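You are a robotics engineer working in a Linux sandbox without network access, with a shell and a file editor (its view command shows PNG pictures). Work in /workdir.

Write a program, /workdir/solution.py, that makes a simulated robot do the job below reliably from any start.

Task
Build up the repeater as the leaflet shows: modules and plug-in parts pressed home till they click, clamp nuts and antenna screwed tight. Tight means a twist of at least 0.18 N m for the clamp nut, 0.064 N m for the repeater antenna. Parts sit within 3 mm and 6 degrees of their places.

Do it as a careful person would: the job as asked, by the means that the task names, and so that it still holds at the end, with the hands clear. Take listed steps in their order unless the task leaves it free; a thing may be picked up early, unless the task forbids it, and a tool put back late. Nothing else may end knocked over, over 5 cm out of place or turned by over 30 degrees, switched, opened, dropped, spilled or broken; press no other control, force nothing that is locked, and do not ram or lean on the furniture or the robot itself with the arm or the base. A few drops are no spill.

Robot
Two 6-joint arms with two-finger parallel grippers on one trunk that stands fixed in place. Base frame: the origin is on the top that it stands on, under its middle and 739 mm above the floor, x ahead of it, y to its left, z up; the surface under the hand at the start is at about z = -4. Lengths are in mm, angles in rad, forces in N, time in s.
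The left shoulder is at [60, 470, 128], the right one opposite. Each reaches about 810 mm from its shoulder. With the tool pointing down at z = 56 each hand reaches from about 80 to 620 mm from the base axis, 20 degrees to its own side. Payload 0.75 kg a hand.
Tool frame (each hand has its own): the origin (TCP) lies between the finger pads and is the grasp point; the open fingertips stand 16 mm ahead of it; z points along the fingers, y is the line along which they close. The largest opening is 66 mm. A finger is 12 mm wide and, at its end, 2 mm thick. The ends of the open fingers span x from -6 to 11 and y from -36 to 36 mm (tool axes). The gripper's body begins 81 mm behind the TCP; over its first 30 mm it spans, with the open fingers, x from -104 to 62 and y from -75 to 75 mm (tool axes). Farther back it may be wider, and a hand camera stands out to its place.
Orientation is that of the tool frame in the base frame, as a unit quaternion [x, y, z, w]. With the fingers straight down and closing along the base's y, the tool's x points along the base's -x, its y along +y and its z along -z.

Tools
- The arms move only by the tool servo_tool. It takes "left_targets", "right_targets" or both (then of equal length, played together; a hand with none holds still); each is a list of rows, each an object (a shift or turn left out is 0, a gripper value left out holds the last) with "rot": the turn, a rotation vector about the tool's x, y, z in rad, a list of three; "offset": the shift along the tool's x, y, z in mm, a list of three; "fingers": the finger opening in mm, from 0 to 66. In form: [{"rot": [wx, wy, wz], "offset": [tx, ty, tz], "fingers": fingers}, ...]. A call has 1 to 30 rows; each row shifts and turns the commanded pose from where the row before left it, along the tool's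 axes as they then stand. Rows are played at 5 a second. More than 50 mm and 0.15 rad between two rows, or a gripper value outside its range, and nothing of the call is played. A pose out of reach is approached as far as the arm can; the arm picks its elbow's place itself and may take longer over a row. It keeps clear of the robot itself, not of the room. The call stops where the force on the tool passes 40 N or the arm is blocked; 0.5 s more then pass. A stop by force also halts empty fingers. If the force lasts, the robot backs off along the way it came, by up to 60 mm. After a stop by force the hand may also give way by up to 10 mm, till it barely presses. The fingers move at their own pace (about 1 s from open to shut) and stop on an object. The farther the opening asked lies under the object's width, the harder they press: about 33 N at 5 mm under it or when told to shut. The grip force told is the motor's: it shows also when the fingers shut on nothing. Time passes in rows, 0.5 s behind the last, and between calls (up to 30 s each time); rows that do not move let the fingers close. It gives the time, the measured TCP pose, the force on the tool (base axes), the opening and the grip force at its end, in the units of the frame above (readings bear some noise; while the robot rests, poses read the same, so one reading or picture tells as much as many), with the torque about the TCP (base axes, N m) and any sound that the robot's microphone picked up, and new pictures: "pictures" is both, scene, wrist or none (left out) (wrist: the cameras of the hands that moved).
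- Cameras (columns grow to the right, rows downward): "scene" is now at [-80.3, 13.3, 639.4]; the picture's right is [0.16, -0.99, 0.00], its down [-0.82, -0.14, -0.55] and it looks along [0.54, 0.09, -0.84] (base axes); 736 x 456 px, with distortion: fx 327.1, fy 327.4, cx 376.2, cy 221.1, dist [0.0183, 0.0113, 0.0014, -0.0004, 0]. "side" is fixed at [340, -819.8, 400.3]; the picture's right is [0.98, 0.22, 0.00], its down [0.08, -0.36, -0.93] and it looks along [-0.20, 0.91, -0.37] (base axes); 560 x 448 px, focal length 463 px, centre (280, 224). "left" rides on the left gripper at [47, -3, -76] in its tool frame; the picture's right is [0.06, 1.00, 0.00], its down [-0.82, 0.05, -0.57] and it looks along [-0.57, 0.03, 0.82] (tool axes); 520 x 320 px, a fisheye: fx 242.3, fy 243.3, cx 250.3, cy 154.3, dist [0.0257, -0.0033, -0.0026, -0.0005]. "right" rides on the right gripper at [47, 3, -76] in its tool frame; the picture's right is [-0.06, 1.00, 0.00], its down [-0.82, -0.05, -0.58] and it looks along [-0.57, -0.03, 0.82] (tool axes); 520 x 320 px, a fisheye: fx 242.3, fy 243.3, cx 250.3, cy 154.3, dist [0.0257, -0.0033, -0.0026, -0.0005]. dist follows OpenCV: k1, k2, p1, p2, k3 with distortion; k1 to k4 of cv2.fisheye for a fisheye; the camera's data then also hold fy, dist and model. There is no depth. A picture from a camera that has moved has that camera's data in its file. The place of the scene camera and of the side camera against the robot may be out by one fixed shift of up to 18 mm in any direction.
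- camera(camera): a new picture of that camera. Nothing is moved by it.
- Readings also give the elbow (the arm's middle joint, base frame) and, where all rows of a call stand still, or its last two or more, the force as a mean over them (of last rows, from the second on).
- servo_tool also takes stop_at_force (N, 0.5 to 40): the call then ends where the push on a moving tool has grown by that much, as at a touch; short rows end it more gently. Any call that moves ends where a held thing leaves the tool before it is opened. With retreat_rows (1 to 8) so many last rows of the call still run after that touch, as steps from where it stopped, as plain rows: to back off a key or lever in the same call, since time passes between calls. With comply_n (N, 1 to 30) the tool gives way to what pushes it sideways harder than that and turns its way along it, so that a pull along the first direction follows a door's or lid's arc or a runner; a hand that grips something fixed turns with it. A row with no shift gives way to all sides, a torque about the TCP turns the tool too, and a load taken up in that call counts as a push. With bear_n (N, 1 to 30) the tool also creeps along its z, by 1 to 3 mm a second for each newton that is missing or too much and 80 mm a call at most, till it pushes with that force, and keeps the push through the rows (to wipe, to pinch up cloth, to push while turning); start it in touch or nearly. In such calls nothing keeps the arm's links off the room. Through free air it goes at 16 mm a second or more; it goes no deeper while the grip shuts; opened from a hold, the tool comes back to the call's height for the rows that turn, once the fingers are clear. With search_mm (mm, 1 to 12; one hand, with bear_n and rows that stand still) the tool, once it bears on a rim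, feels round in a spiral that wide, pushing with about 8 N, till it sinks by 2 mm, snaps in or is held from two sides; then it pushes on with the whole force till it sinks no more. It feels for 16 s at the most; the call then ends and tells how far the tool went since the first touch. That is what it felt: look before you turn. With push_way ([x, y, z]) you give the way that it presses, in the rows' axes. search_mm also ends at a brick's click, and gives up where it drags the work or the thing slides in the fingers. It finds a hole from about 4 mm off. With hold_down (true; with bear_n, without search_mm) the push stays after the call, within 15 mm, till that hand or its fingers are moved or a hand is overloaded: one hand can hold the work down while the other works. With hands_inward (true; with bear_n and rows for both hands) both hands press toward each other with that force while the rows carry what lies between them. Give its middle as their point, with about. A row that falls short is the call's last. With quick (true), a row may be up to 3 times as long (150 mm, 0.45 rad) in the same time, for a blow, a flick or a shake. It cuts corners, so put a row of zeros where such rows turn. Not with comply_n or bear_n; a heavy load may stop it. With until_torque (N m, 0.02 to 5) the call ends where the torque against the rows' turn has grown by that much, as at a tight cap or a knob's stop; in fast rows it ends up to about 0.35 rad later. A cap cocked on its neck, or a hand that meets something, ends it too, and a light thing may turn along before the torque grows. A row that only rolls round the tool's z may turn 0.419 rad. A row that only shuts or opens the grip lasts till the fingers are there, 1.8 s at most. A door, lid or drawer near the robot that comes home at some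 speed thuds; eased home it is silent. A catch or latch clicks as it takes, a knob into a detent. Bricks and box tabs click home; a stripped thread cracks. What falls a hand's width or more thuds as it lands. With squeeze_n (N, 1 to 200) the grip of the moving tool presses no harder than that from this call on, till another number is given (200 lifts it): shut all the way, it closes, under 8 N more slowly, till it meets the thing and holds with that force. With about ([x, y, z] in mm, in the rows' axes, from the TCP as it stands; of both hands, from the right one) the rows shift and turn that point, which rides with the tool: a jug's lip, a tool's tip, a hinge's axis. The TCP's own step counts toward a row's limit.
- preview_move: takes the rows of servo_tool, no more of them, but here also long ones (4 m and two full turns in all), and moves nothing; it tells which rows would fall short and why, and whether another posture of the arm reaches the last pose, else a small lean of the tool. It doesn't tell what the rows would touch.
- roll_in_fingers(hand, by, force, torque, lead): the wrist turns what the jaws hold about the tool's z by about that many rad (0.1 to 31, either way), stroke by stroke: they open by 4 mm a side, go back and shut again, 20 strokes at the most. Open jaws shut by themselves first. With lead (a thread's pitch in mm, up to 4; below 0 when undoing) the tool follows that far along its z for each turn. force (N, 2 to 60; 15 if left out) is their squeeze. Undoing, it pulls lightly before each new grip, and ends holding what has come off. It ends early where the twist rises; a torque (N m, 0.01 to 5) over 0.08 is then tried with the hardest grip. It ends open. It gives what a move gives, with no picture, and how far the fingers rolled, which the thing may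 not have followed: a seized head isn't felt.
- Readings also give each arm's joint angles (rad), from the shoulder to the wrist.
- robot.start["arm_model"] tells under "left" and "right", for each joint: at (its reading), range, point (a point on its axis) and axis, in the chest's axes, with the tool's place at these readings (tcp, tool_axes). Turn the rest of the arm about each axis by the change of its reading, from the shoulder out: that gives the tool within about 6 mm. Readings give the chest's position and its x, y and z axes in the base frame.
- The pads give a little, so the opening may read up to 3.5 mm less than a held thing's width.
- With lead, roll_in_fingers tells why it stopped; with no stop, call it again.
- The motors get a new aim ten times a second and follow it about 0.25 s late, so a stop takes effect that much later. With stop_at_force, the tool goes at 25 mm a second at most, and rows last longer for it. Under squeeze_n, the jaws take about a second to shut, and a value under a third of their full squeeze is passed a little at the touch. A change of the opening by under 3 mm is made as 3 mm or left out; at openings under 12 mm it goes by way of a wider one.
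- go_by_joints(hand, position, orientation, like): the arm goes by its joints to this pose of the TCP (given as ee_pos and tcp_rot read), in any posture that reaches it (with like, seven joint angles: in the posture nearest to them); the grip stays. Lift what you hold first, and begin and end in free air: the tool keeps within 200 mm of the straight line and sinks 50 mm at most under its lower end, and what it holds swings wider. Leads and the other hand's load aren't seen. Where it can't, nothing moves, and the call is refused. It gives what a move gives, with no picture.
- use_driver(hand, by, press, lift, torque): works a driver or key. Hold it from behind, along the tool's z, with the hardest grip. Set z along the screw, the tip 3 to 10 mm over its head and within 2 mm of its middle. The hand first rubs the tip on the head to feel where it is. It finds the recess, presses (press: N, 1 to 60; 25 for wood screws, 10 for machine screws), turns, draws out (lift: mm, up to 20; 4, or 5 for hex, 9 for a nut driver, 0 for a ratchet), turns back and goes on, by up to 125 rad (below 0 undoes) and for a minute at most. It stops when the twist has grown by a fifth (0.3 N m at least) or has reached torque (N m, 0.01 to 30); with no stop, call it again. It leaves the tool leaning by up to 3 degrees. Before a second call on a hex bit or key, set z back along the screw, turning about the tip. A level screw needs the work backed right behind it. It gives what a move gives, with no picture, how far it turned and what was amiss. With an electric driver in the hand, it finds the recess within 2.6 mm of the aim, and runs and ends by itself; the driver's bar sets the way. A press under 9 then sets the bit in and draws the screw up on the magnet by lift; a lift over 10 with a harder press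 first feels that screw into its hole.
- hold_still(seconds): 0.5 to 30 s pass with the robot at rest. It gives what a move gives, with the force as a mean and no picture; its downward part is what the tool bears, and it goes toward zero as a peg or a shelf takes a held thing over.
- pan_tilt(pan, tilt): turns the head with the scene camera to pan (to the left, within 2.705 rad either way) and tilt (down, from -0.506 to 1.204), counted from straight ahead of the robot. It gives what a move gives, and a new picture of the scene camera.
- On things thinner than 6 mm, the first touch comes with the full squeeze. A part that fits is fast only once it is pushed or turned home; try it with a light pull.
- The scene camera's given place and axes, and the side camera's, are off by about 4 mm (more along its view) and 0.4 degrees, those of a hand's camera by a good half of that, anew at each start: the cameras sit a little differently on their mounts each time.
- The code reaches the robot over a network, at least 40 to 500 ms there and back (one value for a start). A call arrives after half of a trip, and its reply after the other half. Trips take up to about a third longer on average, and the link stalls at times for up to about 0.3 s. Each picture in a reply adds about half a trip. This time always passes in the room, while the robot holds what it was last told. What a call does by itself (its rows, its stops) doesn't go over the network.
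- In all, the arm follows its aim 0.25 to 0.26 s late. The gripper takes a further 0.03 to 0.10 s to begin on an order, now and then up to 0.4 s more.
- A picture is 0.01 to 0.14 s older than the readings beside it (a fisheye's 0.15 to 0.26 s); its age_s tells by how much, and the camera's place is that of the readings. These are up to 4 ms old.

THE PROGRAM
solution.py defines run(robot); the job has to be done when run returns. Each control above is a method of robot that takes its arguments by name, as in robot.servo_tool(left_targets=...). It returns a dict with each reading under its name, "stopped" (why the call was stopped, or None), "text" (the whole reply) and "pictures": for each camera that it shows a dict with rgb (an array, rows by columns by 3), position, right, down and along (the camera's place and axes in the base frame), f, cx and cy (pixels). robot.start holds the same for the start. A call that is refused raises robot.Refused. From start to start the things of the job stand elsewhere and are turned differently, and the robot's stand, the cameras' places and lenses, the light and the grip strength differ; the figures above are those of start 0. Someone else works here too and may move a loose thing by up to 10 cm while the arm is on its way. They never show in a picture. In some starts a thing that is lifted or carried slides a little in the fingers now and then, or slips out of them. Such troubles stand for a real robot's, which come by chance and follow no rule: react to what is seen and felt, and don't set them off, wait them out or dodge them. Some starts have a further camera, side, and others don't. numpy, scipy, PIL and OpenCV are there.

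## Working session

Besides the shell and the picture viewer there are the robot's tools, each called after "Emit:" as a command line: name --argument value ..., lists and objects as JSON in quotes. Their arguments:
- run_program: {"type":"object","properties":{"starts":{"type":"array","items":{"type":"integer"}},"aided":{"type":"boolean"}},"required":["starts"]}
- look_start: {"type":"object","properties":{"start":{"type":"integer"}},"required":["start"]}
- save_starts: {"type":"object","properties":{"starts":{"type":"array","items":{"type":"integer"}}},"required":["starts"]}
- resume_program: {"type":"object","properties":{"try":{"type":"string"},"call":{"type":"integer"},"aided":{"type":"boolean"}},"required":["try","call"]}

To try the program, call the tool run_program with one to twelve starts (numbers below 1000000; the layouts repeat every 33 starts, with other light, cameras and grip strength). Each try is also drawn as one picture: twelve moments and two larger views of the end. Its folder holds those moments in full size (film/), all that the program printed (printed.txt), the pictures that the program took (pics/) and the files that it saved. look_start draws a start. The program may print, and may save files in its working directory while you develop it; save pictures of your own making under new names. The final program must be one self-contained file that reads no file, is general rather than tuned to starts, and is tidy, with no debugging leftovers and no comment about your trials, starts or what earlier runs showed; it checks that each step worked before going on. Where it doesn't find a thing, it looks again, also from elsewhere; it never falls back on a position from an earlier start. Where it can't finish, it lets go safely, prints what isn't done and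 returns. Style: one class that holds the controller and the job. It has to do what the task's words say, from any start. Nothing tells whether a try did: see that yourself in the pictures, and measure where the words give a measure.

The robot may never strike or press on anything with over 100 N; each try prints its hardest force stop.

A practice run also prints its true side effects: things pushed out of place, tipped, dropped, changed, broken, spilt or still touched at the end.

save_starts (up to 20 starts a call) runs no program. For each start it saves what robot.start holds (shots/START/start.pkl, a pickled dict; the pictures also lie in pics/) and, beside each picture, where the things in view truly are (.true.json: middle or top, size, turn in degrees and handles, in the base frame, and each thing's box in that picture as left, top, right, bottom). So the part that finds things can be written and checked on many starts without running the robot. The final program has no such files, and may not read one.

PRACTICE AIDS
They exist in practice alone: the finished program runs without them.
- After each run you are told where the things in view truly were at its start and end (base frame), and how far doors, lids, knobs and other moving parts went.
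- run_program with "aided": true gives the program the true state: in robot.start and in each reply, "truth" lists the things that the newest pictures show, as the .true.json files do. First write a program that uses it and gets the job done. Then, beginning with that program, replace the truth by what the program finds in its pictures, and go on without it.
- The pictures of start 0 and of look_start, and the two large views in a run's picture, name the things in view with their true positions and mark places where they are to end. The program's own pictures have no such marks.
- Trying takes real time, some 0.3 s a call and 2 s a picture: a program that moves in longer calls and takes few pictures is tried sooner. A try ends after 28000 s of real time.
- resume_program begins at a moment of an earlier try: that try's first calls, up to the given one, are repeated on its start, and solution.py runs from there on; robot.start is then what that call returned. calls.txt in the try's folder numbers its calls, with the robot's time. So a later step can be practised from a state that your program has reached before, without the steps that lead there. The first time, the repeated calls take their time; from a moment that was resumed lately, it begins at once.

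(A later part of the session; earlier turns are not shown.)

View /workdir/v/a.png

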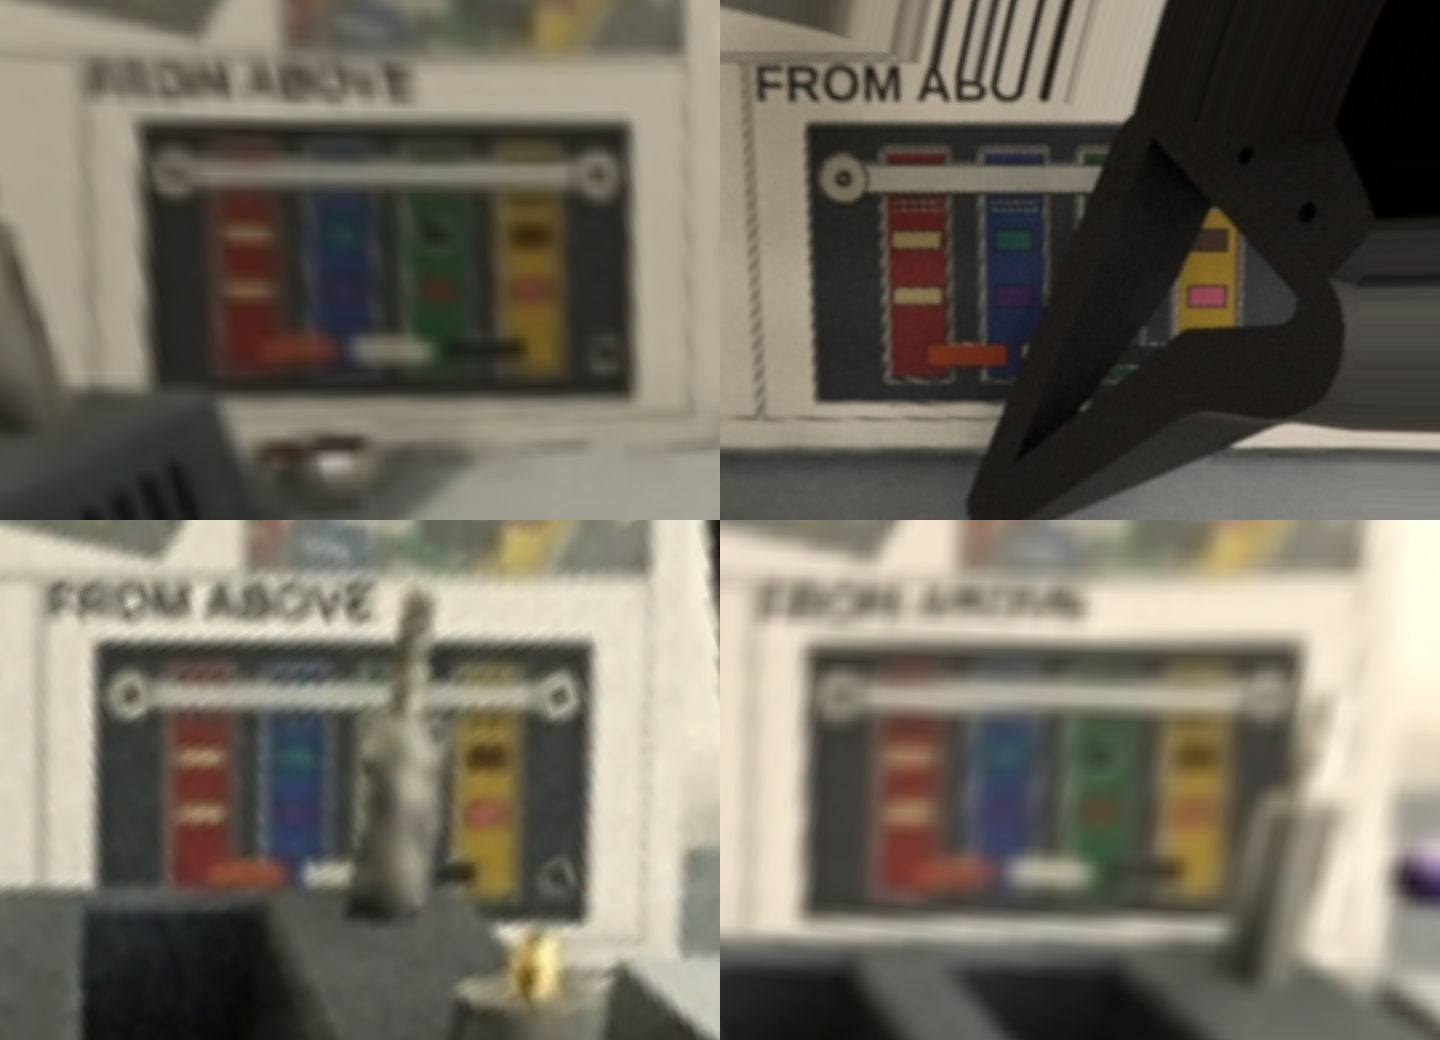

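View /workdir/v/b.png

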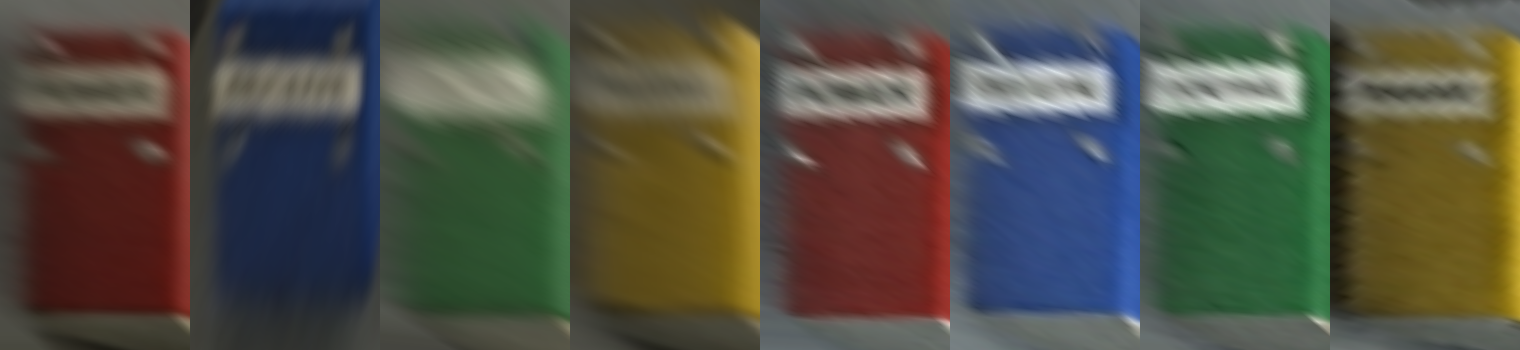

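```bash
cd /workdir && ls -la . src dev && wc -l src/*.py
```

```text
.:
total 44
drwxr-xr-x  9 agent agent 4096 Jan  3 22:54 .
drwxr-xr-x 22 root  root  4096 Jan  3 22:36 ..
drwxr-xr-x  3 agent agent 4096 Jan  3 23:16 dev
drwxr-xr-x  2 agent agent 4096 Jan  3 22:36 pics
drwxr-xr-x 16 agent agent 4096 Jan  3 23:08 runs
drwxr-xr-x 42 agent agent 4096 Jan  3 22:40 shots
-rw-r--r--  1 agent agent 2815 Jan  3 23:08 solution.py
drwxr-xr-x  2 agent agent 4096 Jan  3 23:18 src
drwxr-xr-x  3 agent agent 4096 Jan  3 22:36 start0
drwxr-xr-x  2 agent agent 4096 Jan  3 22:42 v

dev:
total 924
drwxr-xr-x 3 agent agent   4096 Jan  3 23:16 .
drwxr-xr-x 9 agent agent   4096 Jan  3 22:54 ..
drwxr-xr-x 2 agent agent   4096 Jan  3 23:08 __pycache__
-rw-r--r-- 1 agent agent  15199 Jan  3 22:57 ba.pkl
-rw-r--r-- 1 agent agent   1918 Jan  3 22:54 ba.py
-rw-r--r-- 1 agent agent   1273 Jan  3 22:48 col.py
-rw-r--r-- 1 agent agent   1472 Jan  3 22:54 core.py
-rw-r--r-- 1 agent agent   3001 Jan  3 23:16 dims.py
-rw-r--r-- 1 agent agent   1394 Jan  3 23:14 dims2.py
-rw-r--r-- 1 agent agent   2312 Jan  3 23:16 dims3.py
-rw-r--r-- 1 agent agent   1260 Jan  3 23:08 fake.py
-rw-r--r-- 1 agent agent   2353 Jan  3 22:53 fing.py
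-rw-r--r-- 1 agent agent   2545 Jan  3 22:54 fing2.py
-rw-r--r-- 1 agent agent   1612 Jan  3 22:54 fing3.py
-rw-r--r-- 1 agent agent   1758 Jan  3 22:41 geo.py
-rw-r--r-- 1 agent agent   3518 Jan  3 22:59 geo1.py
-rw-r--r-- 1 agent agent    839 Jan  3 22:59 geo2.py
-rw-r--r-- 1 agent agent   1104 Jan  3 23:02 geo3.py
-rw-r--r-- 1 agent agent   4652 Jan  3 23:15 geo4.py
-rw-r--r-- 1 agent agent   1650 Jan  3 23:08 harness.py
-rw-r--r-- 1 agent agent   4040 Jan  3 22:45 kin.py
-rw-r--r-- 1 agent agent    827 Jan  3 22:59 kin1.py
-rw-r--r-- 1 agent agent   2856 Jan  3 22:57 kin2.py
-rw-r--r-- 1 agent agent    661 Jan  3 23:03 kin3.py
-rw-r--r-- 1 agent agent   1168 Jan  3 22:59 lag.py
-rw-r--r-- 1 agent agent    660 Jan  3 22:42 mont.py
-rw-r--r-- 1 agent agent   1062 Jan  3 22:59 ortho.py
-rw-r--r-- 1 agent agent   1216 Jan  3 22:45 plot.py
-rw-r--r-- 1 agent agent 787011 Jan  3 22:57 poses.pkl
-rw-r--r-- 1 agent agent  13082 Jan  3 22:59 scenecams.pkl
-rw-r--r-- 1 agent agent   1344 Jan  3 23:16 states.pkl
-rw-r--r-- 1 agent agent    916 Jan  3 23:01 t1.py

src:
total 68
drwxr-xr-x 2 agent agent  4096 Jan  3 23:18 .
drwxr-xr-x 9 agent agent  4096 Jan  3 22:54 ..
-rw-r--r-- 1 agent agent   440 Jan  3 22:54 p0_head.py
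-rw-r--r-- 1 agent agent  2516 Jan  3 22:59 p1_geometry.py
-rw-r--r-- 1 agent agent  5215 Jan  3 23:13 p2_arm.py
-rw-r--r-- 1 agent agent 16536 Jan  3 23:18 p3_vision.py
-rw-r--r-- 1 agent agent  3328 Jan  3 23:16 p4_things.py
-rw-r--r-- 1 agent agent  7423 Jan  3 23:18 p5_kit.py
-rw-r--r-- 1 agent agent 12276 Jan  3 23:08 p6_class.py
   14 src/p0_head.py
   84 src/p1_geometry.py
   99 src/p2_arm.py
  335 src/p3_vision.py
   59 src/p4_things.py
  127 src/p5_kit.py
  228 src/p6_class.py
  946 total
```

```bash
cd /workdir && cat src/p0_head.py src/p1_geometry.py src/p2_arm.py
```

```text
"""Builds up the repeater as its leaflet shows.

Every thing is found by fitting the edges of a model of it to the pictures.
The same fits calibrate the arms and tell how a part sits in the fingers.
Lengths are in mm, angles in rad, forces in N; poses are 4 x 4 matrices.
"""
import itertools
from types import SimpleNamespace as Record

import cv2
import numpy as np
from scipy import ndimage
from scipy.spatial.transform import Rotation


# ---------------------------------------------------------------- geometry

DEG = np.pi / 180
EX, EY, EZ = np.eye(3)


def unit(v):
    return v / (np.linalg.norm(v, axis=-1, keepdims=True) + 1e-12)


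def dot(a, b):
    return (a * b).sum(-1)


def norm(v):
    return np.linalg.norm(v, axis=-1)


def wrap(angle, period=2 * np.pi):
    return (angle + period / 2) % period - period / 2


def shift(x=0.0, y=0.0, z=0.0):
    """A pose, or an array of them, that is shifted and not turned."""
    pose = np.zeros(np.broadcast(x, y, z).shape + (4, 4)) + np.eye(4)
    pose[..., 0, 3], pose[..., 1, 3], pose[..., 2, 3] = x, y, z
    return pose


def turn(axis, angle):
    """A pose, or an array of them, that is turned about the axis "x", "y" or "z"."""
    i, j = {"x": (1, 2), "y": (2, 0), "z": (0, 1)}[axis]
    pose = np.zeros(np.shape(angle) + (4, 4)) + np.eye(4)
    pose[..., i, i] = pose[..., j, j] = np.cos(angle)
    pose[..., j, i], pose[..., i, j] = np.sin(angle), -np.sin(angle)
    return pose


def pose_of(position, axes):
    pose = np.eye(4)
    pose[:3, :3], pose[:3, 3] = axes, position
    return pose


def inverse(pose):
    return np.linalg.inv(pose)


def motion(step):
    """The pose for a shift and a rotation vector, six numbers in all."""
    return pose_of(step[:3], cv2.Rodrigues(np.array(step[3:6], float))[0])


def step_of(pose):
    """The inverse of motion()."""
    return np.r_[pose[:3, 3], Rotation.from_matrix(pose[:3, :3]).as_rotvec()]


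def nudged(pose, step):
    """The pose shifted and turned about its own origin, in the outer axes."""
    return pose_of(pose[:3, 3] + step[:3], motion(step)[:3, :3] @ pose[:3, :3])


def difference(pose, origin):
    """The step for which nudged(origin, step) is the pose."""
    return step_of(pose_of(pose[:3, 3] - origin[:3, 3], pose[:3, :3] @ origin[:3, :3].T))


def between(start, end, stride, swing=0.1):
    """Poses on the straight way from one pose to another, without the first."""
    step = difference(end, start)
    count = int(max(norm(step[:3]) / stride, norm(step[3:]) / swing)) + 1
    return np.array([nudged(start, step * (k + 1) / count) for k in range(count)])


def place(pose, points):
    """Points of a frame, or of each of an array of frames, in the outer frame."""
    offset = pose[..., :3, 3] if np.ndim(points) == 1 else pose[..., None, :3, 3]
    return np.asarray(points) @ np.swapaxes(pose[..., :3, :3], -1, -2) + offset


def heading(vector):
    return np.arctan2(vector[..., 1], vector[..., 0])

# ---------------------------------------------------------------- the arms

SHOULDERS = {"left": np.array([60, 470, 128.0]), "right": np.array([60, -470, 128.0])}
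HANDS = list(SHOULDERS)
JOINT_SIGNS = {"left": np.array([-1, 1, 1, -1, 1, -1]), "right": np.ones(6)}
ELBOW_OFFSET, UPPER_ARM, FOREARM, HAND_LENGTH = 59.55, 300.0, 300.0, 199.75
JOINTS_LOW = np.array([-2.2, -1.5, 0.42, -2.95, 0.3, -2.97])
JOINTS_HIGH = np.array([2.2, 1.17, 2.85, 2.95, 2.15, 2.97])
PARKED = np.array([0, -0.85, 1.9, 0, 1.7, 0])


def arm_frames(hand, joints):
    """The poses of the upper arm, the forearm and the tool."""
    q = np.moveaxis(joints, -1, 0)
    upper = shift(*SHOULDERS[hand]) @ turn("z", q[0]) @ turn("y", q[1])
    fore = upper @ shift(ELBOW_OFFSET, 0, UPPER_ARM) @ turn("y", q[2] - np.pi / 2)
    wrist = fore @ shift(FOREARM) @ turn("x", q[3]) @ turn("y", q[4]) @ turn("x", q[5])
    return upper, fore, wrist @ shift(HAND_LENGTH) @ turn("y", np.pi / 2)


def tool_at(hand, joints):
    return arm_frames(hand, joints)[2]


def joints_for(hand, pose):
    """The joint angles for tool poses; the elbow is out of its range where they are too far."""
    axes = (pose @ turn("y", -np.pi / 2))[..., :3, :3]
    wrist = pose[..., :3, 3] - HAND_LENGTH * axes[..., 0] - SHOULDERS[hand]
    out, up, span, link = norm(wrist[..., :2]), wrist[..., 2], norm(wrist), np.hypot(ELBOW_OFFSET, UPPER_ARM)
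    lean = np.arctan2(out, up) - np.arccos(np.clip((link ** 2 + span ** 2 - FOREARM ** 2) / (2 * link * span), -1, 1))
    bend = np.arctan2(out - link * np.sin(lean), up - link * np.cos(lean)) % (2 * np.pi)
    shoulder = lean - np.arctan2(ELBOW_OFFSET, UPPER_ARM)
    m = (turn("y", np.pi / 2 - bend) @ turn("z", -heading(wrist)))[..., :3, :3] @ axes
    return np.stack([heading(wrist), shoulder, bend - shoulder, np.arctan2(m[..., 1, 0], -m[..., 2, 0]),
                     np.arccos(np.clip(m[..., 0, 0], -1, 1)), np.arctan2(m[..., 0, 1], m[..., 0, 2])], -1)


def joint_room(joints):
    """How far the joint that is nearest to the end of its range is from it."""
    return np.minimum(joints - JOINTS_LOW, JOINTS_HIGH - joints).min(-1)


def joint_path(start, end):
    """Joint angles from start to end, without the first, in steps that make one row each."""
    change = abs(end - start)
    count = int(max(change.sum() / 0.19, change.max() / 0.11, change[:3].sum() / 0.09)) + 1
    return start + np.outer(np.arange(1, count + 1) / count, end - start)


# Cross-sections of a finger: z, least x, greatest x, and its inner and outer face beyond the opening.
FINGER = np.array([(-75, -25, 24, 7, 21), (-50, -25, 28, 6.5, 21), (-40, -21.5, 23, 5.5, 20),
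                   (-14, -12, 16.5, 3, 13), (16.4, -1.1, 8.6, 0, 2.3)])
FINGER_TIP = np.array([3.75, 0, 16.4])
# Balls (x, y, z, radius) that hold the gripper's body, its cameras and the forearm, with room to spare.
HAND_BALLS = np.array([(x, y, -97, 24) for x in (-12, 12) for y in (-64, -32, 0, 32, 64)]
                      + [(50, 0, -89, 20), (-84, -10, -112, 34), (-84, 10, -112, 34), (-40, -22, -122, 30),
                         (-40, 22, -122, 30), (0, 0, -135, 42), (0, 0, -168, 42), (0, 0, -200, 45)])
FOREARM_BALLS = np.array([(x, 0, 0, 48) for x in range(0, 280, 45)])


def finger_corners(width, levels):
    """The corners of both fingers' cross-sections, by finger, level and corner."""
    low, high, inner, outer = (np.interp(levels, FINGER[:, 0], FINGER[:, k]) for k in range(1, 5))
    return np.array([[np.c_[x, side * (width / 2 + y), levels] for x in (low, high) for y in (inner, outer)]
                     for side in (-1, 1)]).swapaxes(1, 2)


def finger_balls(width):
    corners = finger_corners(width, np.array([16.4, 12, 7, 1, -6, -14, -22, -31, -40, -50, -62, -75]))
    points = np.concatenate([corners, corners[:, :, 1::2].mean(2, keepdims=True)], 2).reshape(-1, 3)
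    return np.c_[points, (16.4 - points[:, 2]) * 0.04]


def balls_at(pose, balls):
    centres = place(pose, balls[:, :3])
    return np.concatenate([centres, 0 * centres[..., :1] + balls[:, 3:]], -1)


def clearance(balls, bodies, cap=30.0):
    """For each set of balls its least distance, up to the cap, from the (model, pose) bodies."""
    flat = balls.reshape(-1, 4)
    gaps = np.full(len(flat), cap)
    if not len(flat):
        return np.zeros(balls.shape[:-2])
    low, high = (flat[:, :3] - flat[:, 3:] - cap).T.copy(), (flat[:, :3] + flat[:, 3:] + cap).T.copy()
    least, most = low.min(1), high.max(1)
    for shape, pose in bodies:
        for box in shape.boxes:
            middle, half = place(pose, (box[0] + box[1]) / 2), (box[1] - box[0]) / 2
            reach = abs(pose[:3, :3]) @ half
            if (least > middle + reach).any() or (most < middle - reach).any():
                continue
            near = np.flatnonzero(low[2] < middle[2] + reach[2])
            for k in (0, 1):
                near = near[(low[k, near] < middle[k] + reach[k]) & (high[k, near] > middle[k] - reach[k])]
            out = abs((flat[near, :3] - middle) @ pose[:3, :3]) - half
            gaps[near] = np.minimum(gaps[near], norm(np.maximum(out, 0)) + np.minimum(out.max(1), 0) - flat[near, 3])
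    return gaps.reshape(balls.shape[:-1]).min(-1)
```

```bash
cd /workdir && cat src/p3_vision.py src/p4_things.py
```

```text
# ---------------------------------------------------------------- pictures

PAINTS = {
    "red": (145, 40, 34), "blue": (42, 76, 153), "green": (40, 104, 50), "yellow": (196, 157, 30),
    "orange": (180, 74, 28), "purple": (92, 52, 135), "teal": (36, 112, 110), "pink": (190, 92, 125),
    "brown": (88, 54, 38), "beige": (182, 163, 120), "gold": (170, 140, 78),
    "light": None, "dark": None, "any": None,
}
PAINT_NAMES = list(PAINTS)


def make_view(picture):
    """A picture with its lens and the camera's pose as the robot reads it."""
    left, _, right = np.linalg.svd(np.stack([picture[k] for k in ("right", "down", "along")], 1))
    rgb = np.asarray(picture["rgb"], np.float32)
    return Record(
        rgb=rgb, soft=cv2.GaussianBlur(rgb, (0, 0), 0.7), pose=pose_of(picture["position"], left @ right),
        focal=np.array([picture["f"], picture.get("fy", picture["f"])]),
        centre=np.array([picture["cx"], picture["cy"]]),
        dist=np.array(picture.get("dist", np.zeros(5)), float), fisheye=picture.get("model") == "fisheye",
        clear=np.ones(rgb.shape[:2], bool), slopes={})


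def project(view, points):
    """Pixels of points that are given in the camera's frame."""
    x, y, z = np.moveaxis(points, -1, 0)
    k = view.dist
    if view.fisheye:
        r = np.hypot(x, y) + 1e-9
        angle = np.minimum(np.arctan2(r, z), 1.6)
        a2 = angle * angle
        gain = angle * (1 + a2 * (k[0] + a2 * (k[1] + a2 * (k[2] + a2 * k[3])))) / r
        u, v = x * gain, y * gain
    else:
        x, y = x / np.maximum(z, 1), y / np.maximum(z, 1)
        r2 = np.minimum(x * x + y * y, 3.5)
        gain = 1 + r2 * (k[0] + r2 * (k[1] + r2 * k[4]))
        u = x * gain + 2 * k[2] * x * y + k[3] * (r2 + 2 * x * x)
        v = y * gain + k[2] * (r2 + 2 * y * y) + 2 * k[3] * x * y
    return np.stack([u, v], -1) * view.focal + view.centre


def pixels_of(view, points):
    return project(view, place(inverse(view.pose), points))


def rays_of(view, pixels):
    """Directions in the base frame along which pixels look."""
    matrix = np.array([[view.focal[0], 0, view.centre[0]], [0, view.focal[1], view.centre[1]], [0, 0, 1]])
    undistort = cv2.fisheye.undistortPoints if view.fisheye else cv2.undistortPoints
    flat = undistort(np.asarray(pixels, float).reshape(-1, 1, 2), matrix, view.dist).reshape(-1, 2)
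    return unit(np.c_[flat, np.ones(len(flat))] @ view.pose[:3, :3].T)


def on_level(view, pixels, height):
    rays = rays_of(view, pixels)
    return view.pose[:3, 3] + rays * (height - view.pose[2, 3]) / np.minimum(rays[:, 2:], -1e-3)


def lookup(image, pixels):
    """Values of the nearest pixels; zero outside the image."""
    u, v = np.rint(pixels[..., 0]).astype(int), np.rint(pixels[..., 1]).astype(int)
    inside = (u >= 2) & (v >= 2) & (u < image.shape[1] - 2) & (v < image.shape[0] - 2)
    return image[v * inside, u * inside] * inside


def sample(image, pixels):
    return cv2.remap(image, pixels.astype(np.float32), None, cv2.INTER_LINEAR, borderMode=cv2.BORDER_REPLICATE)


def chroma(rgb):
    """Hue and saturation as a complex number that shading leaves alone."""
    r, g, b = np.moveaxis(np.asarray(rgb, np.float32), -1, 0)
    return (r - (g + b) / 2 + 0.866j * (g - b)) / (r + g + b + 25)


def likeness(rgb, paint):
    """Is about one higher on the paint than beside it."""
    if PAINTS[paint] is None:
        return np.log(rgb.mean(-1) + 12) * (-3 if paint == "dark" else 3)
    ratio = chroma(rgb) / chroma(PAINTS[paint])
    return np.clip(1.3 * (ratio.real - 2 * np.maximum(abs(ratio.imag) - 0.1, 0)), 0, 1.2)


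# ---------------------------------------------------------------- models

def strokes(start, end, front, back, paint, radius=0.0, spacing=2.5):
    """Samples of an edge that shows while its front face is seen and its back face is not."""
    start, end = np.array(start, float), np.array(end, float)
    length = np.linalg.norm(end - start)
    count = int(np.clip(round(length / spacing), 1, 16))
    points = start + np.outer((np.arange(count) + 0.8) / (count + 0.6), end - start)
    rest = np.r_[unit(end - start), front, back, radius, length / count, PAINT_NAMES.index(paint)]
    return np.c_[points, np.tile(rest, (count, 1))]


def model(*pieces):
    """Edges to fit and boxes that fill space, of several pieces together."""
    return Record(edges=np.vstack([piece.edges for piece in pieces]),
                  boxes=[box for piece in pieces for box in piece.boxes])


def mark(corners, paint):
    """A flat patch; its corners run anticlockwise as it is seen."""
    corners = np.array(corners, float)
    normal = unit(np.cross(corners[1] - corners[0], corners[2] - corners[1]))
    return Record(boxes=[], edges=np.vstack(
        [strokes(a, b, normal, -normal, paint, spacing=2) for a, b in zip(corners, np.roll(corners, -1, 0))]))


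def oblong(middle, width, height, paint, across=EX, up=EY):
    return mark([middle + i * width / 2 * across + j * height / 2 * up
                 for i, j in ((-1, -1), (1, -1), (1, 1), (-1, 1))], paint)


def disc(middle, diameter, paint, facing=1):
    count = int(np.clip(diameter * 1.5, 10, 24))
    angles = facing * np.arange(count) * 2 * np.pi / count
    radius = diameter / 2 / np.cos(np.pi / count)
    return mark(middle + radius * np.c_[np.cos(angles), np.sin(angles), 0 * angles], paint)


def solid(low, high):
    return Record(edges=np.zeros((0, 15)), boxes=[np.array([low, high], float)])


def block(width, depth, foot, top, paint, rounding=0.0, x=0.0, y=0.0):
    """A box with rounded edges."""
    middle, half = np.array([x, y, (foot + top) / 2]), np.array([width, depth, top - foot]) / 2
    edges = []
    for front, back in itertools.permutations([EX, EY, EZ, -EX, -EY, -EZ], 2):
        along = np.cross(front, back)
        if along.any():
            centre, reach = middle + (front + back) * (half - rounding), along * (half - rounding)
            edges.append(strokes(centre - reach, centre + reach, front, back, paint, rounding))
    return Record(edges=np.vstack(edges), boxes=[np.array([middle - half, middle + half])])


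def rod(diameter, foot, top, paint, x=0.0, y=0.0):
    """An upright cylinder."""
    low, high, radius = np.array([x, y, foot]), np.array([x, y, top]), diameter / 2
    edges = [strokes(a, b, 0 * EX, 0 * EX, paint, radius, 2) for a, b in ((low, high), (high, low))]
    for end, facing in ((high, 1), (low, -1)):
        near = disc(end, diameter, paint, facing).edges
        near[:, 9:12] = unit(near[:, :3] - end)
        far = np.c_[near[:, :3], -near[:, 3:6], near[:, 9:12], near[:, 6:9], near[:, 12:]]
        edges += [near, far]
    half = np.array([radius, radius, 0])
    return Record(edges=np.vstack(edges), boxes=[np.array([low - half, high + half])])


def hidden(eye, points, boxes, margin):
    """Which points have a box, grown by the margin, between them and the eye."""
    if not len(boxes):
        return np.zeros(len(points), bool)
    way = (eye - points)[:, None, None] + 1e-9
    grown = np.array(boxes) + [[-margin], [margin]]
    spans = (grown - points[:, None, None]) / way
    enter, leave = spans.min(2).max(2), spans.max(2).min(2)
    return ((enter < leave) & (enter > 0) & (enter < 1)).any(1)


def unhidden(eye, points, hiders):
    """Which points the eye sees past the (model, pose) hiders."""
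    seen = np.ones(len(points), bool)
    for shape, pose in hiders:
        into = inverse(pose)
        seen &= ~hidden(place(into, eye), place(into, points), shape.boxes, 1.0)
    return seen


def outline(sight):
    """The edge samples of a model that a view shows, and how they move with the model."""
    view, edges = sight.view, sight.model.edges
    pose = inverse(sight.camera) @ sight.pose
    eye = inverse(pose)[:3, 3]
    gaze = unit(edges[:, :3] - eye)
    front, back = dot(gaze, edges[:, 6:9]), dot(gaze, edges[:, 9:12])
    flat = dot(edges[:, 6:9], edges[:, 9:12]) < -0.9
    shown = (front <= np.where(flat, -0.2, 0)) & (back >= 0)
    edges, gaze = edges[shown], gaze[shown]
    outward = unit(np.cross(gaze, edges[:, 3:6]))
    own = edges[:, :3] + outward * edges[:, 12:13]
    points = place(pose, own)
    pixels = project(view, points)
    keep = lookup(view.clear, pixels) & ~hidden(eye, own, sight.model.boxes, 0.15)
    keep[keep] = unhidden(sight.camera[:3, 3], place(sight.pose, own[keep]), sight.hiders)
    edges, points, pixels = edges[keep], points[keep], pixels[keep]
    flow = np.stack([project(view, points + 0.01 * axis) - pixels for axis in np.eye(3)], -1) / 0.01
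    tangent = np.einsum("nij,nj->ni", flow, edges[:, 3:6] @ pose[:3, :3].T)
    flow = np.concatenate([flow, np.cross((points - pose[:3, 3])[:, None], flow)], -1)
    return Record(pixels=pixels, normals=unit(np.c_[-tangent[:, 1], tangent[:, 0]]), flow=flow,
                  weights=np.minimum(np.linalg.norm(tangent, axis=1) * edges[:, 13] / 4, 1),
                  paints=edges[:, 14].astype(int))


def find_edges(view, line, reach):
    """How far along its normal each sample's edge lies in the picture, and how clear it is."""
    span = int(np.ceil(reach.max())) + 4
    steps = np.arange(-span, span + 0.1, 0.5)
    colours = sample(view.soft, line.pixels[:, None] + line.normals[:, None] * steps[:, None])
    fall = np.zeros(colours.shape[:2])
    for index in np.unique(line.paints):
        level = likeness(colours[line.paints == index], PAINT_NAMES[index])
        drop = level[:, :-6] - level[:, 6:]
        fall[line.paints == index, 3:-3] = abs(drop) if PAINT_NAMES[index] == "any" else drop
    peak = (fall >= np.roll(fall, 1, 1)) & (fall >= np.roll(fall, -1, 1)) & (abs(steps) <= reach[:, None])
    merit = np.where(peak, np.tanh(1.5 * fall) * np.exp(-0.7 * (steps / reach[:, None]) ** 2), 0)
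    rows = np.arange(len(merit))
    best = np.clip(merit.argmax(1), 6, len(steps) - 7)
    near = colours[rows[:, None], best[:, None] + np.arange(-6, 7)]
    level = dot(near, (near[:, 3] - near[:, 9])[:, None])
    slope = level[:, :-2] - level[:, 2:]
    top = slope[:, 2:-2].argmax(1) + 2
    before, at, after = (slope[rows, top + k] for k in (-1, 0, 1))
    fine = np.clip(0.5 * (before - after) / np.minimum(before - 2 * at + after, -1e-6), -1, 1)
    clarity = np.clip((fall[rows, best] - 0.12) / 0.35, 0, 1) * (merit[rows, best] > 0)
    return steps[best] + 0.5 * (top - 5 + fine), clarity


def edge_field(view, paint):
    """For each pixel the direction in which the paint ends nearby, as a complex number."""
    if paint not in view.slopes:
        level = cv2.GaussianBlur(likeness(view.soft, paint).astype(np.float32), (0, 0), 1.3)
        slope = -(cv2.Sobel(level, -1, 1, 0) + 1j * cv2.Sobel(level, -1, 0, 1))
        view.slopes[paint] = (slope / np.hypot(abs(slope), 0.7) * view.clear).astype(np.complex64)
    return view.slopes[paint]


def agreement(view, line, shifts, skip):
    """How much of an outline lies on edges after each shift of its samples, of which some are skipped."""
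    pixels, normals, weights, paints = (a[::skip] for a in (line.pixels, line.normals, line.weights, line.paints))
    score, pixels = np.zeros(len(shifts)), pixels + shifts
    for index in np.unique(paints):
        some = paints == index
        slope = lookup(edge_field(view, PAINT_NAMES[index]), pixels[:, some]) * (normals[some] @ [1, -1j])
        along = abs(slope.real) if PAINT_NAMES[index] == "any" else slope.real
        score += np.maximum(along - abs(slope.imag), 0) @ weights[some] * skip
    return score


def rough_guesses(sights, lines, flows, count):
    """The likeliest parameters, from a grid along the directions that move the picture most."""
    flow = np.concatenate(flows)
    _, sizes, ways = np.linalg.svd(flow.reshape(-1, flow.shape[-1]) / np.sqrt(len(flow)), full_matrices=False)
    wide = min(int((sizes > 1.6).sum()), 4)
    if not wide:
        return [np.zeros(flow.shape[-1])]
    pitch = max(2.2, (np.prod(5 * sizes[:wide]) / 24000) ** (1 / wide))
    axes = [np.arange(-int(2.6 * size / pitch), int(2.6 * size / pitch) + 1) * pitch for size in sizes[:wide]]
    grid = np.stack(np.meshgrid(*axes), -1).reshape(-1, wide)
    grid = grid[np.linalg.norm(grid / sizes[:wide], axis=1) <= 2.9]
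    trials = (grid / sizes[:wide]) @ ways[:wide]
    score, skip = np.zeros(len(trials)), 1 + len(flow) // 170
    for sight, line, flow in zip(sights, lines, flows):
        score += agreement(sight.view, line, np.tensordot(trials, flow[::skip], (1, 2)), skip)
    score = score / (sum(line.weights.sum() for line in lines) + 1e-9) - 0.006 * dot(trials, trials)
    guesses, floor = [], 0.7 * score.max()
    while len(guesses) < count and (not guesses or score.max() > floor):
        best = score.argmax()
        guesses.append(trials[best])
        score[np.linalg.norm(grid - grid[best], axis=1) < 2.5 * pitch] = -np.inf
    return guesses


def sight_of(view, shape, pose, camera=None, hiders=()):
    """A model at a pose as a view should show it; hiders are (model, pose) pairs."""
    return Record(view=view, model=shape, pose=pose, camera=view.pose if camera is None else camera, hiders=hiders)


def fit(sights_at, spread, tries=3):
    """Finds the parameters for which the sights that sights_at() lists match their pictures.

    The spread tells how far the parameters may be from zero: one deviation for each, or a
    root of their covariance. The share in the result is the part of the edges that was found.
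    """
    root = np.diag(spread) if np.ndim(spread) == 1 else np.asarray(spread)
    size = root.shape[1]

    def relative(scaled):
        return [inverse(sight.camera) @ sight.pose for sight in sights_at(root @ scaled)]

    base = relative(np.zeros(size))
    moves = np.stack([[difference(a, b) * 1e3 for a, b in zip(relative(1e-3 * axis), base)]
                      for axis in np.eye(size)], -1)

    def settle(scaled):
        for reach in (6, 4, 3, 2.5, 2.5):
            tolerance = max(0.3 * reach, 0.8)
            stiffness, pull = np.zeros((size, size)), np.zeros(size)
            found, sought = [], []
            for sight, move in zip(sights_at(root @ scaled), moves):
                line = outline(sight)
                sought.append(line.weights.sum())
                if not len(line.pixels):
                    found.append(0.0)
                    continue
                gaps, clarity = find_edges(sight.view, line, np.full(len(line.pixels), reach))
                slopes = np.einsum("ni,nij->nj", line.normals, line.flow) @ move
                weights = line.weights * clarity / (1 + (gaps / tolerance) ** 2) ** (1 if reach > 3 else 2)
                weights = weights / (0.25 + 0.01 * weights.sum())
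                stiffness += slopes.T @ (slopes * weights[:, None])
                pull += slopes.T @ (gaps * weights)
                found.append((line.weights * clarity / (1 + (gaps / 1.2) ** 4)).sum())
            scaled = scaled + np.linalg.solve(stiffness + np.eye(size), pull - scaled)
        found, sought = np.array(found), np.array(sought)
        return Record(x=root @ scaled, cov=root @ np.linalg.inv(stiffness + np.eye(size)) @ root.T,
                      share=found.sum() / (sought.sum() + 1), shares=found / (sought + 1),
                      found=found, sought=sought, strain=np.linalg.norm(scaled))

    sights = sights_at(np.zeros(len(root)))
    lines = [outline(sight) for sight in sights]
    guesses = [np.zeros(size)]
    if tries and sum(len(line.pixels) for line in lines):
        guesses = rough_guesses(sights, lines, [line.flow @ move for line, move in zip(lines, moves)], tries)
    return max(map(settle, guesses), key=lambda result: result.share - 0.004 * result.strain ** 2)



def plan_of(view, frame, xs, ys):
    """The picture redrawn from above on the frame's xy plane, and where the view has that plane clear."""
    x, y = np.meshgrid(xs, ys)
    points = place(inverse(view.pose) @ frame, np.c_[x.ravel(), y.ravel(), 0 * x.ravel()]).reshape(*x.shape, 3)
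    pixels = project(view, points)
    return sample(view.rgb, pixels), lookup(view.clear, pixels) & (points[..., 2] > 0)


def cover(view, hulls, margin):
    """Marks the convex hulls of sets of points, in the camera's frame, as not clear."""
    covered = np.zeros(view.clear.shape, np.uint8)
    for points in hulls:
        cv2.fillConvexPoly(covered, cv2.convexHull(np.rint(project(view, points)).astype(np.int32)), 1)
    view.clear &= cv2.dilate(covered, cv2.getStructuringElement(cv2.MORPH_ELLIPSE, (2 * margin + 1,) * 2)) == 0
    view.slopes.clear()

# ---------------------------------------------------------------- the bench and the kit
# The bench's frame and the chassis's lie on the table under the chassis: x to the right, y to the rear.

def at(x, y, z):
    return np.array([x, y, z], float)


BAYS = {"red": -78, "blue": -26, "green": 26, "yellow": 78}
BAY_FLOOR, CHASSIS_TOP, MODULE_TOP, STUD_TOP = 12.0, 40.0, 72.0, 91.0
POST_X, POST_Y = 116.0, 46.0
SOCKET = at(117.8, -50.1, 50.5)
TRAY_AT = at(300, 10, 18)


def chassis_model():
    pieces = [solid((-136, y - 7, 0), (136, y + 7, CHASSIS_TOP - 0.6)) for y in (-68.5, 67.5)]
    ribs = np.r_[-136, np.add.outer(list(BAYS.values()), (-16.8, 16.8)).ravel(), 136]
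    pieces += [solid((a, -75, 0), (b, 75, CHASSIS_TOP - 0.6)) for a, b in ribs.reshape(-1, 2)]
    for paint, x in BAYS.items():
        pieces += [oblong(at(x, -0.9, CHASSIS_TOP - 0.5), 33.7, 122.1, "dark"), oblong(at(x, 0, 13), 8.5, 60.5, "light"),
                   oblong(at(x, -75.6, 32.5), 32.4, 9.1, paint, up=EZ)]
    for x in (-POST_X, POST_X):
        pieces += [disc(at(x, POST_Y, MODULE_TOP + 0.3), 14.1, "light"),
                   solid((x - 6, POST_Y - 6, 0), (x + 6, POST_Y + 6, MODULE_TOP)),
                   solid((x - 2.3, POST_Y - 2.3, 0), (x + 2.3, POST_Y + 2.3, STUD_TOP))]
    return model(*pieces, disc(SOCKET, 18.2, "light"), solid(SOCKET - (8, 8, 12), SOCKET + (8, 8, 0)),
                 solid(SOCKET - (2.5, 2.5, 0), SOCKET + (2.5, 2.5, 9)))


def tray_model():
    pieces = [oblong(TRAY_AT, 240, 209.8, "light"), solid(TRAY_AT - (120, 105, 18), TRAY_AT + (120, 105, 0))]
    pieces += [disc(TRAY_AT + (x + dx, -80.1, 0), 6.7, "dark") for x in (-90, -30, 30) for dx in (-17, 17)]
    pieces += [oblong(TRAY_AT + (x, -27, 0), 14.1, 7, "dark") for x in (-90, -30, 30, 90)]
    return model(*pieces, *(oblong(TRAY_AT + (x, 26, 0), 22.2, 5, "dark") for x in (-90, -30)))


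def fingers_model(width):
    """The edges of the fingers that their own camera sees against what lies behind."""
    edges = []
    for ends in ([(14.84, 15, -14), (8.58, 2.53, 16.37)], [(8.58, 0, 16.37), (-1.09, 0, 16.38)],
                 [(-1.09, 0, 16.38), (-17.57, 4.48, -30)]):
        ends = np.array(ends) + width / 2 * EY
        edges += [strokes(*pair, 0 * EX, 0 * EX, "dark", spacing=1.5) for pair in (ends, ends[::-1] * (1, -1, 1))]
    return Record(edges=np.vstack(edges), boxes=[])


CHASSIS, TRAY = chassis_model(), tray_model()
TABLE = solid((-1500, -1500, -100), (1500, 1500, 0))
ROOM = model(solid((-800, -900, 0), (-600, 500, 900)), solid((-800, 362, 0), (1500, 600, 900)))
OTHER_KIT = model(solid((485, -48, 0), (730, 92, 22)), solid((485, -85, 15), (730, 115, 50)),
                  solid((640, -90, 0), (730, 110, 90)), solid((715, -150, 0), (1400, 400, 330)))
LEAFLET = solid((-215, 0, -120), (215, 300, 0))
LEAFLET_AT = shift(0, 152, 0) @ turn("x", 56 * DEG)
STAND = model(solid((-50, -50, 0), (50, 50, 60)), solid((-25, -58, 0), (25, 58, 45)), solid((-58, -25, 0), (58, 25, 45)),
              solid((-200, -30, 0), (28, 30, 200)), solid((-250, -60, 200), (0, 60, 720)),
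              *(solid((-190, y - 70, 0), (130, y + 70, 80)) for y in (-470, 470)),
              *(solid((15, y - 55, 0), (105, y + 55, 170)) for y in (-470, 470)),
              *(solid((-200, y - 104, -20), (160, y + 104, 3)) for y in (-470, 470)))
```

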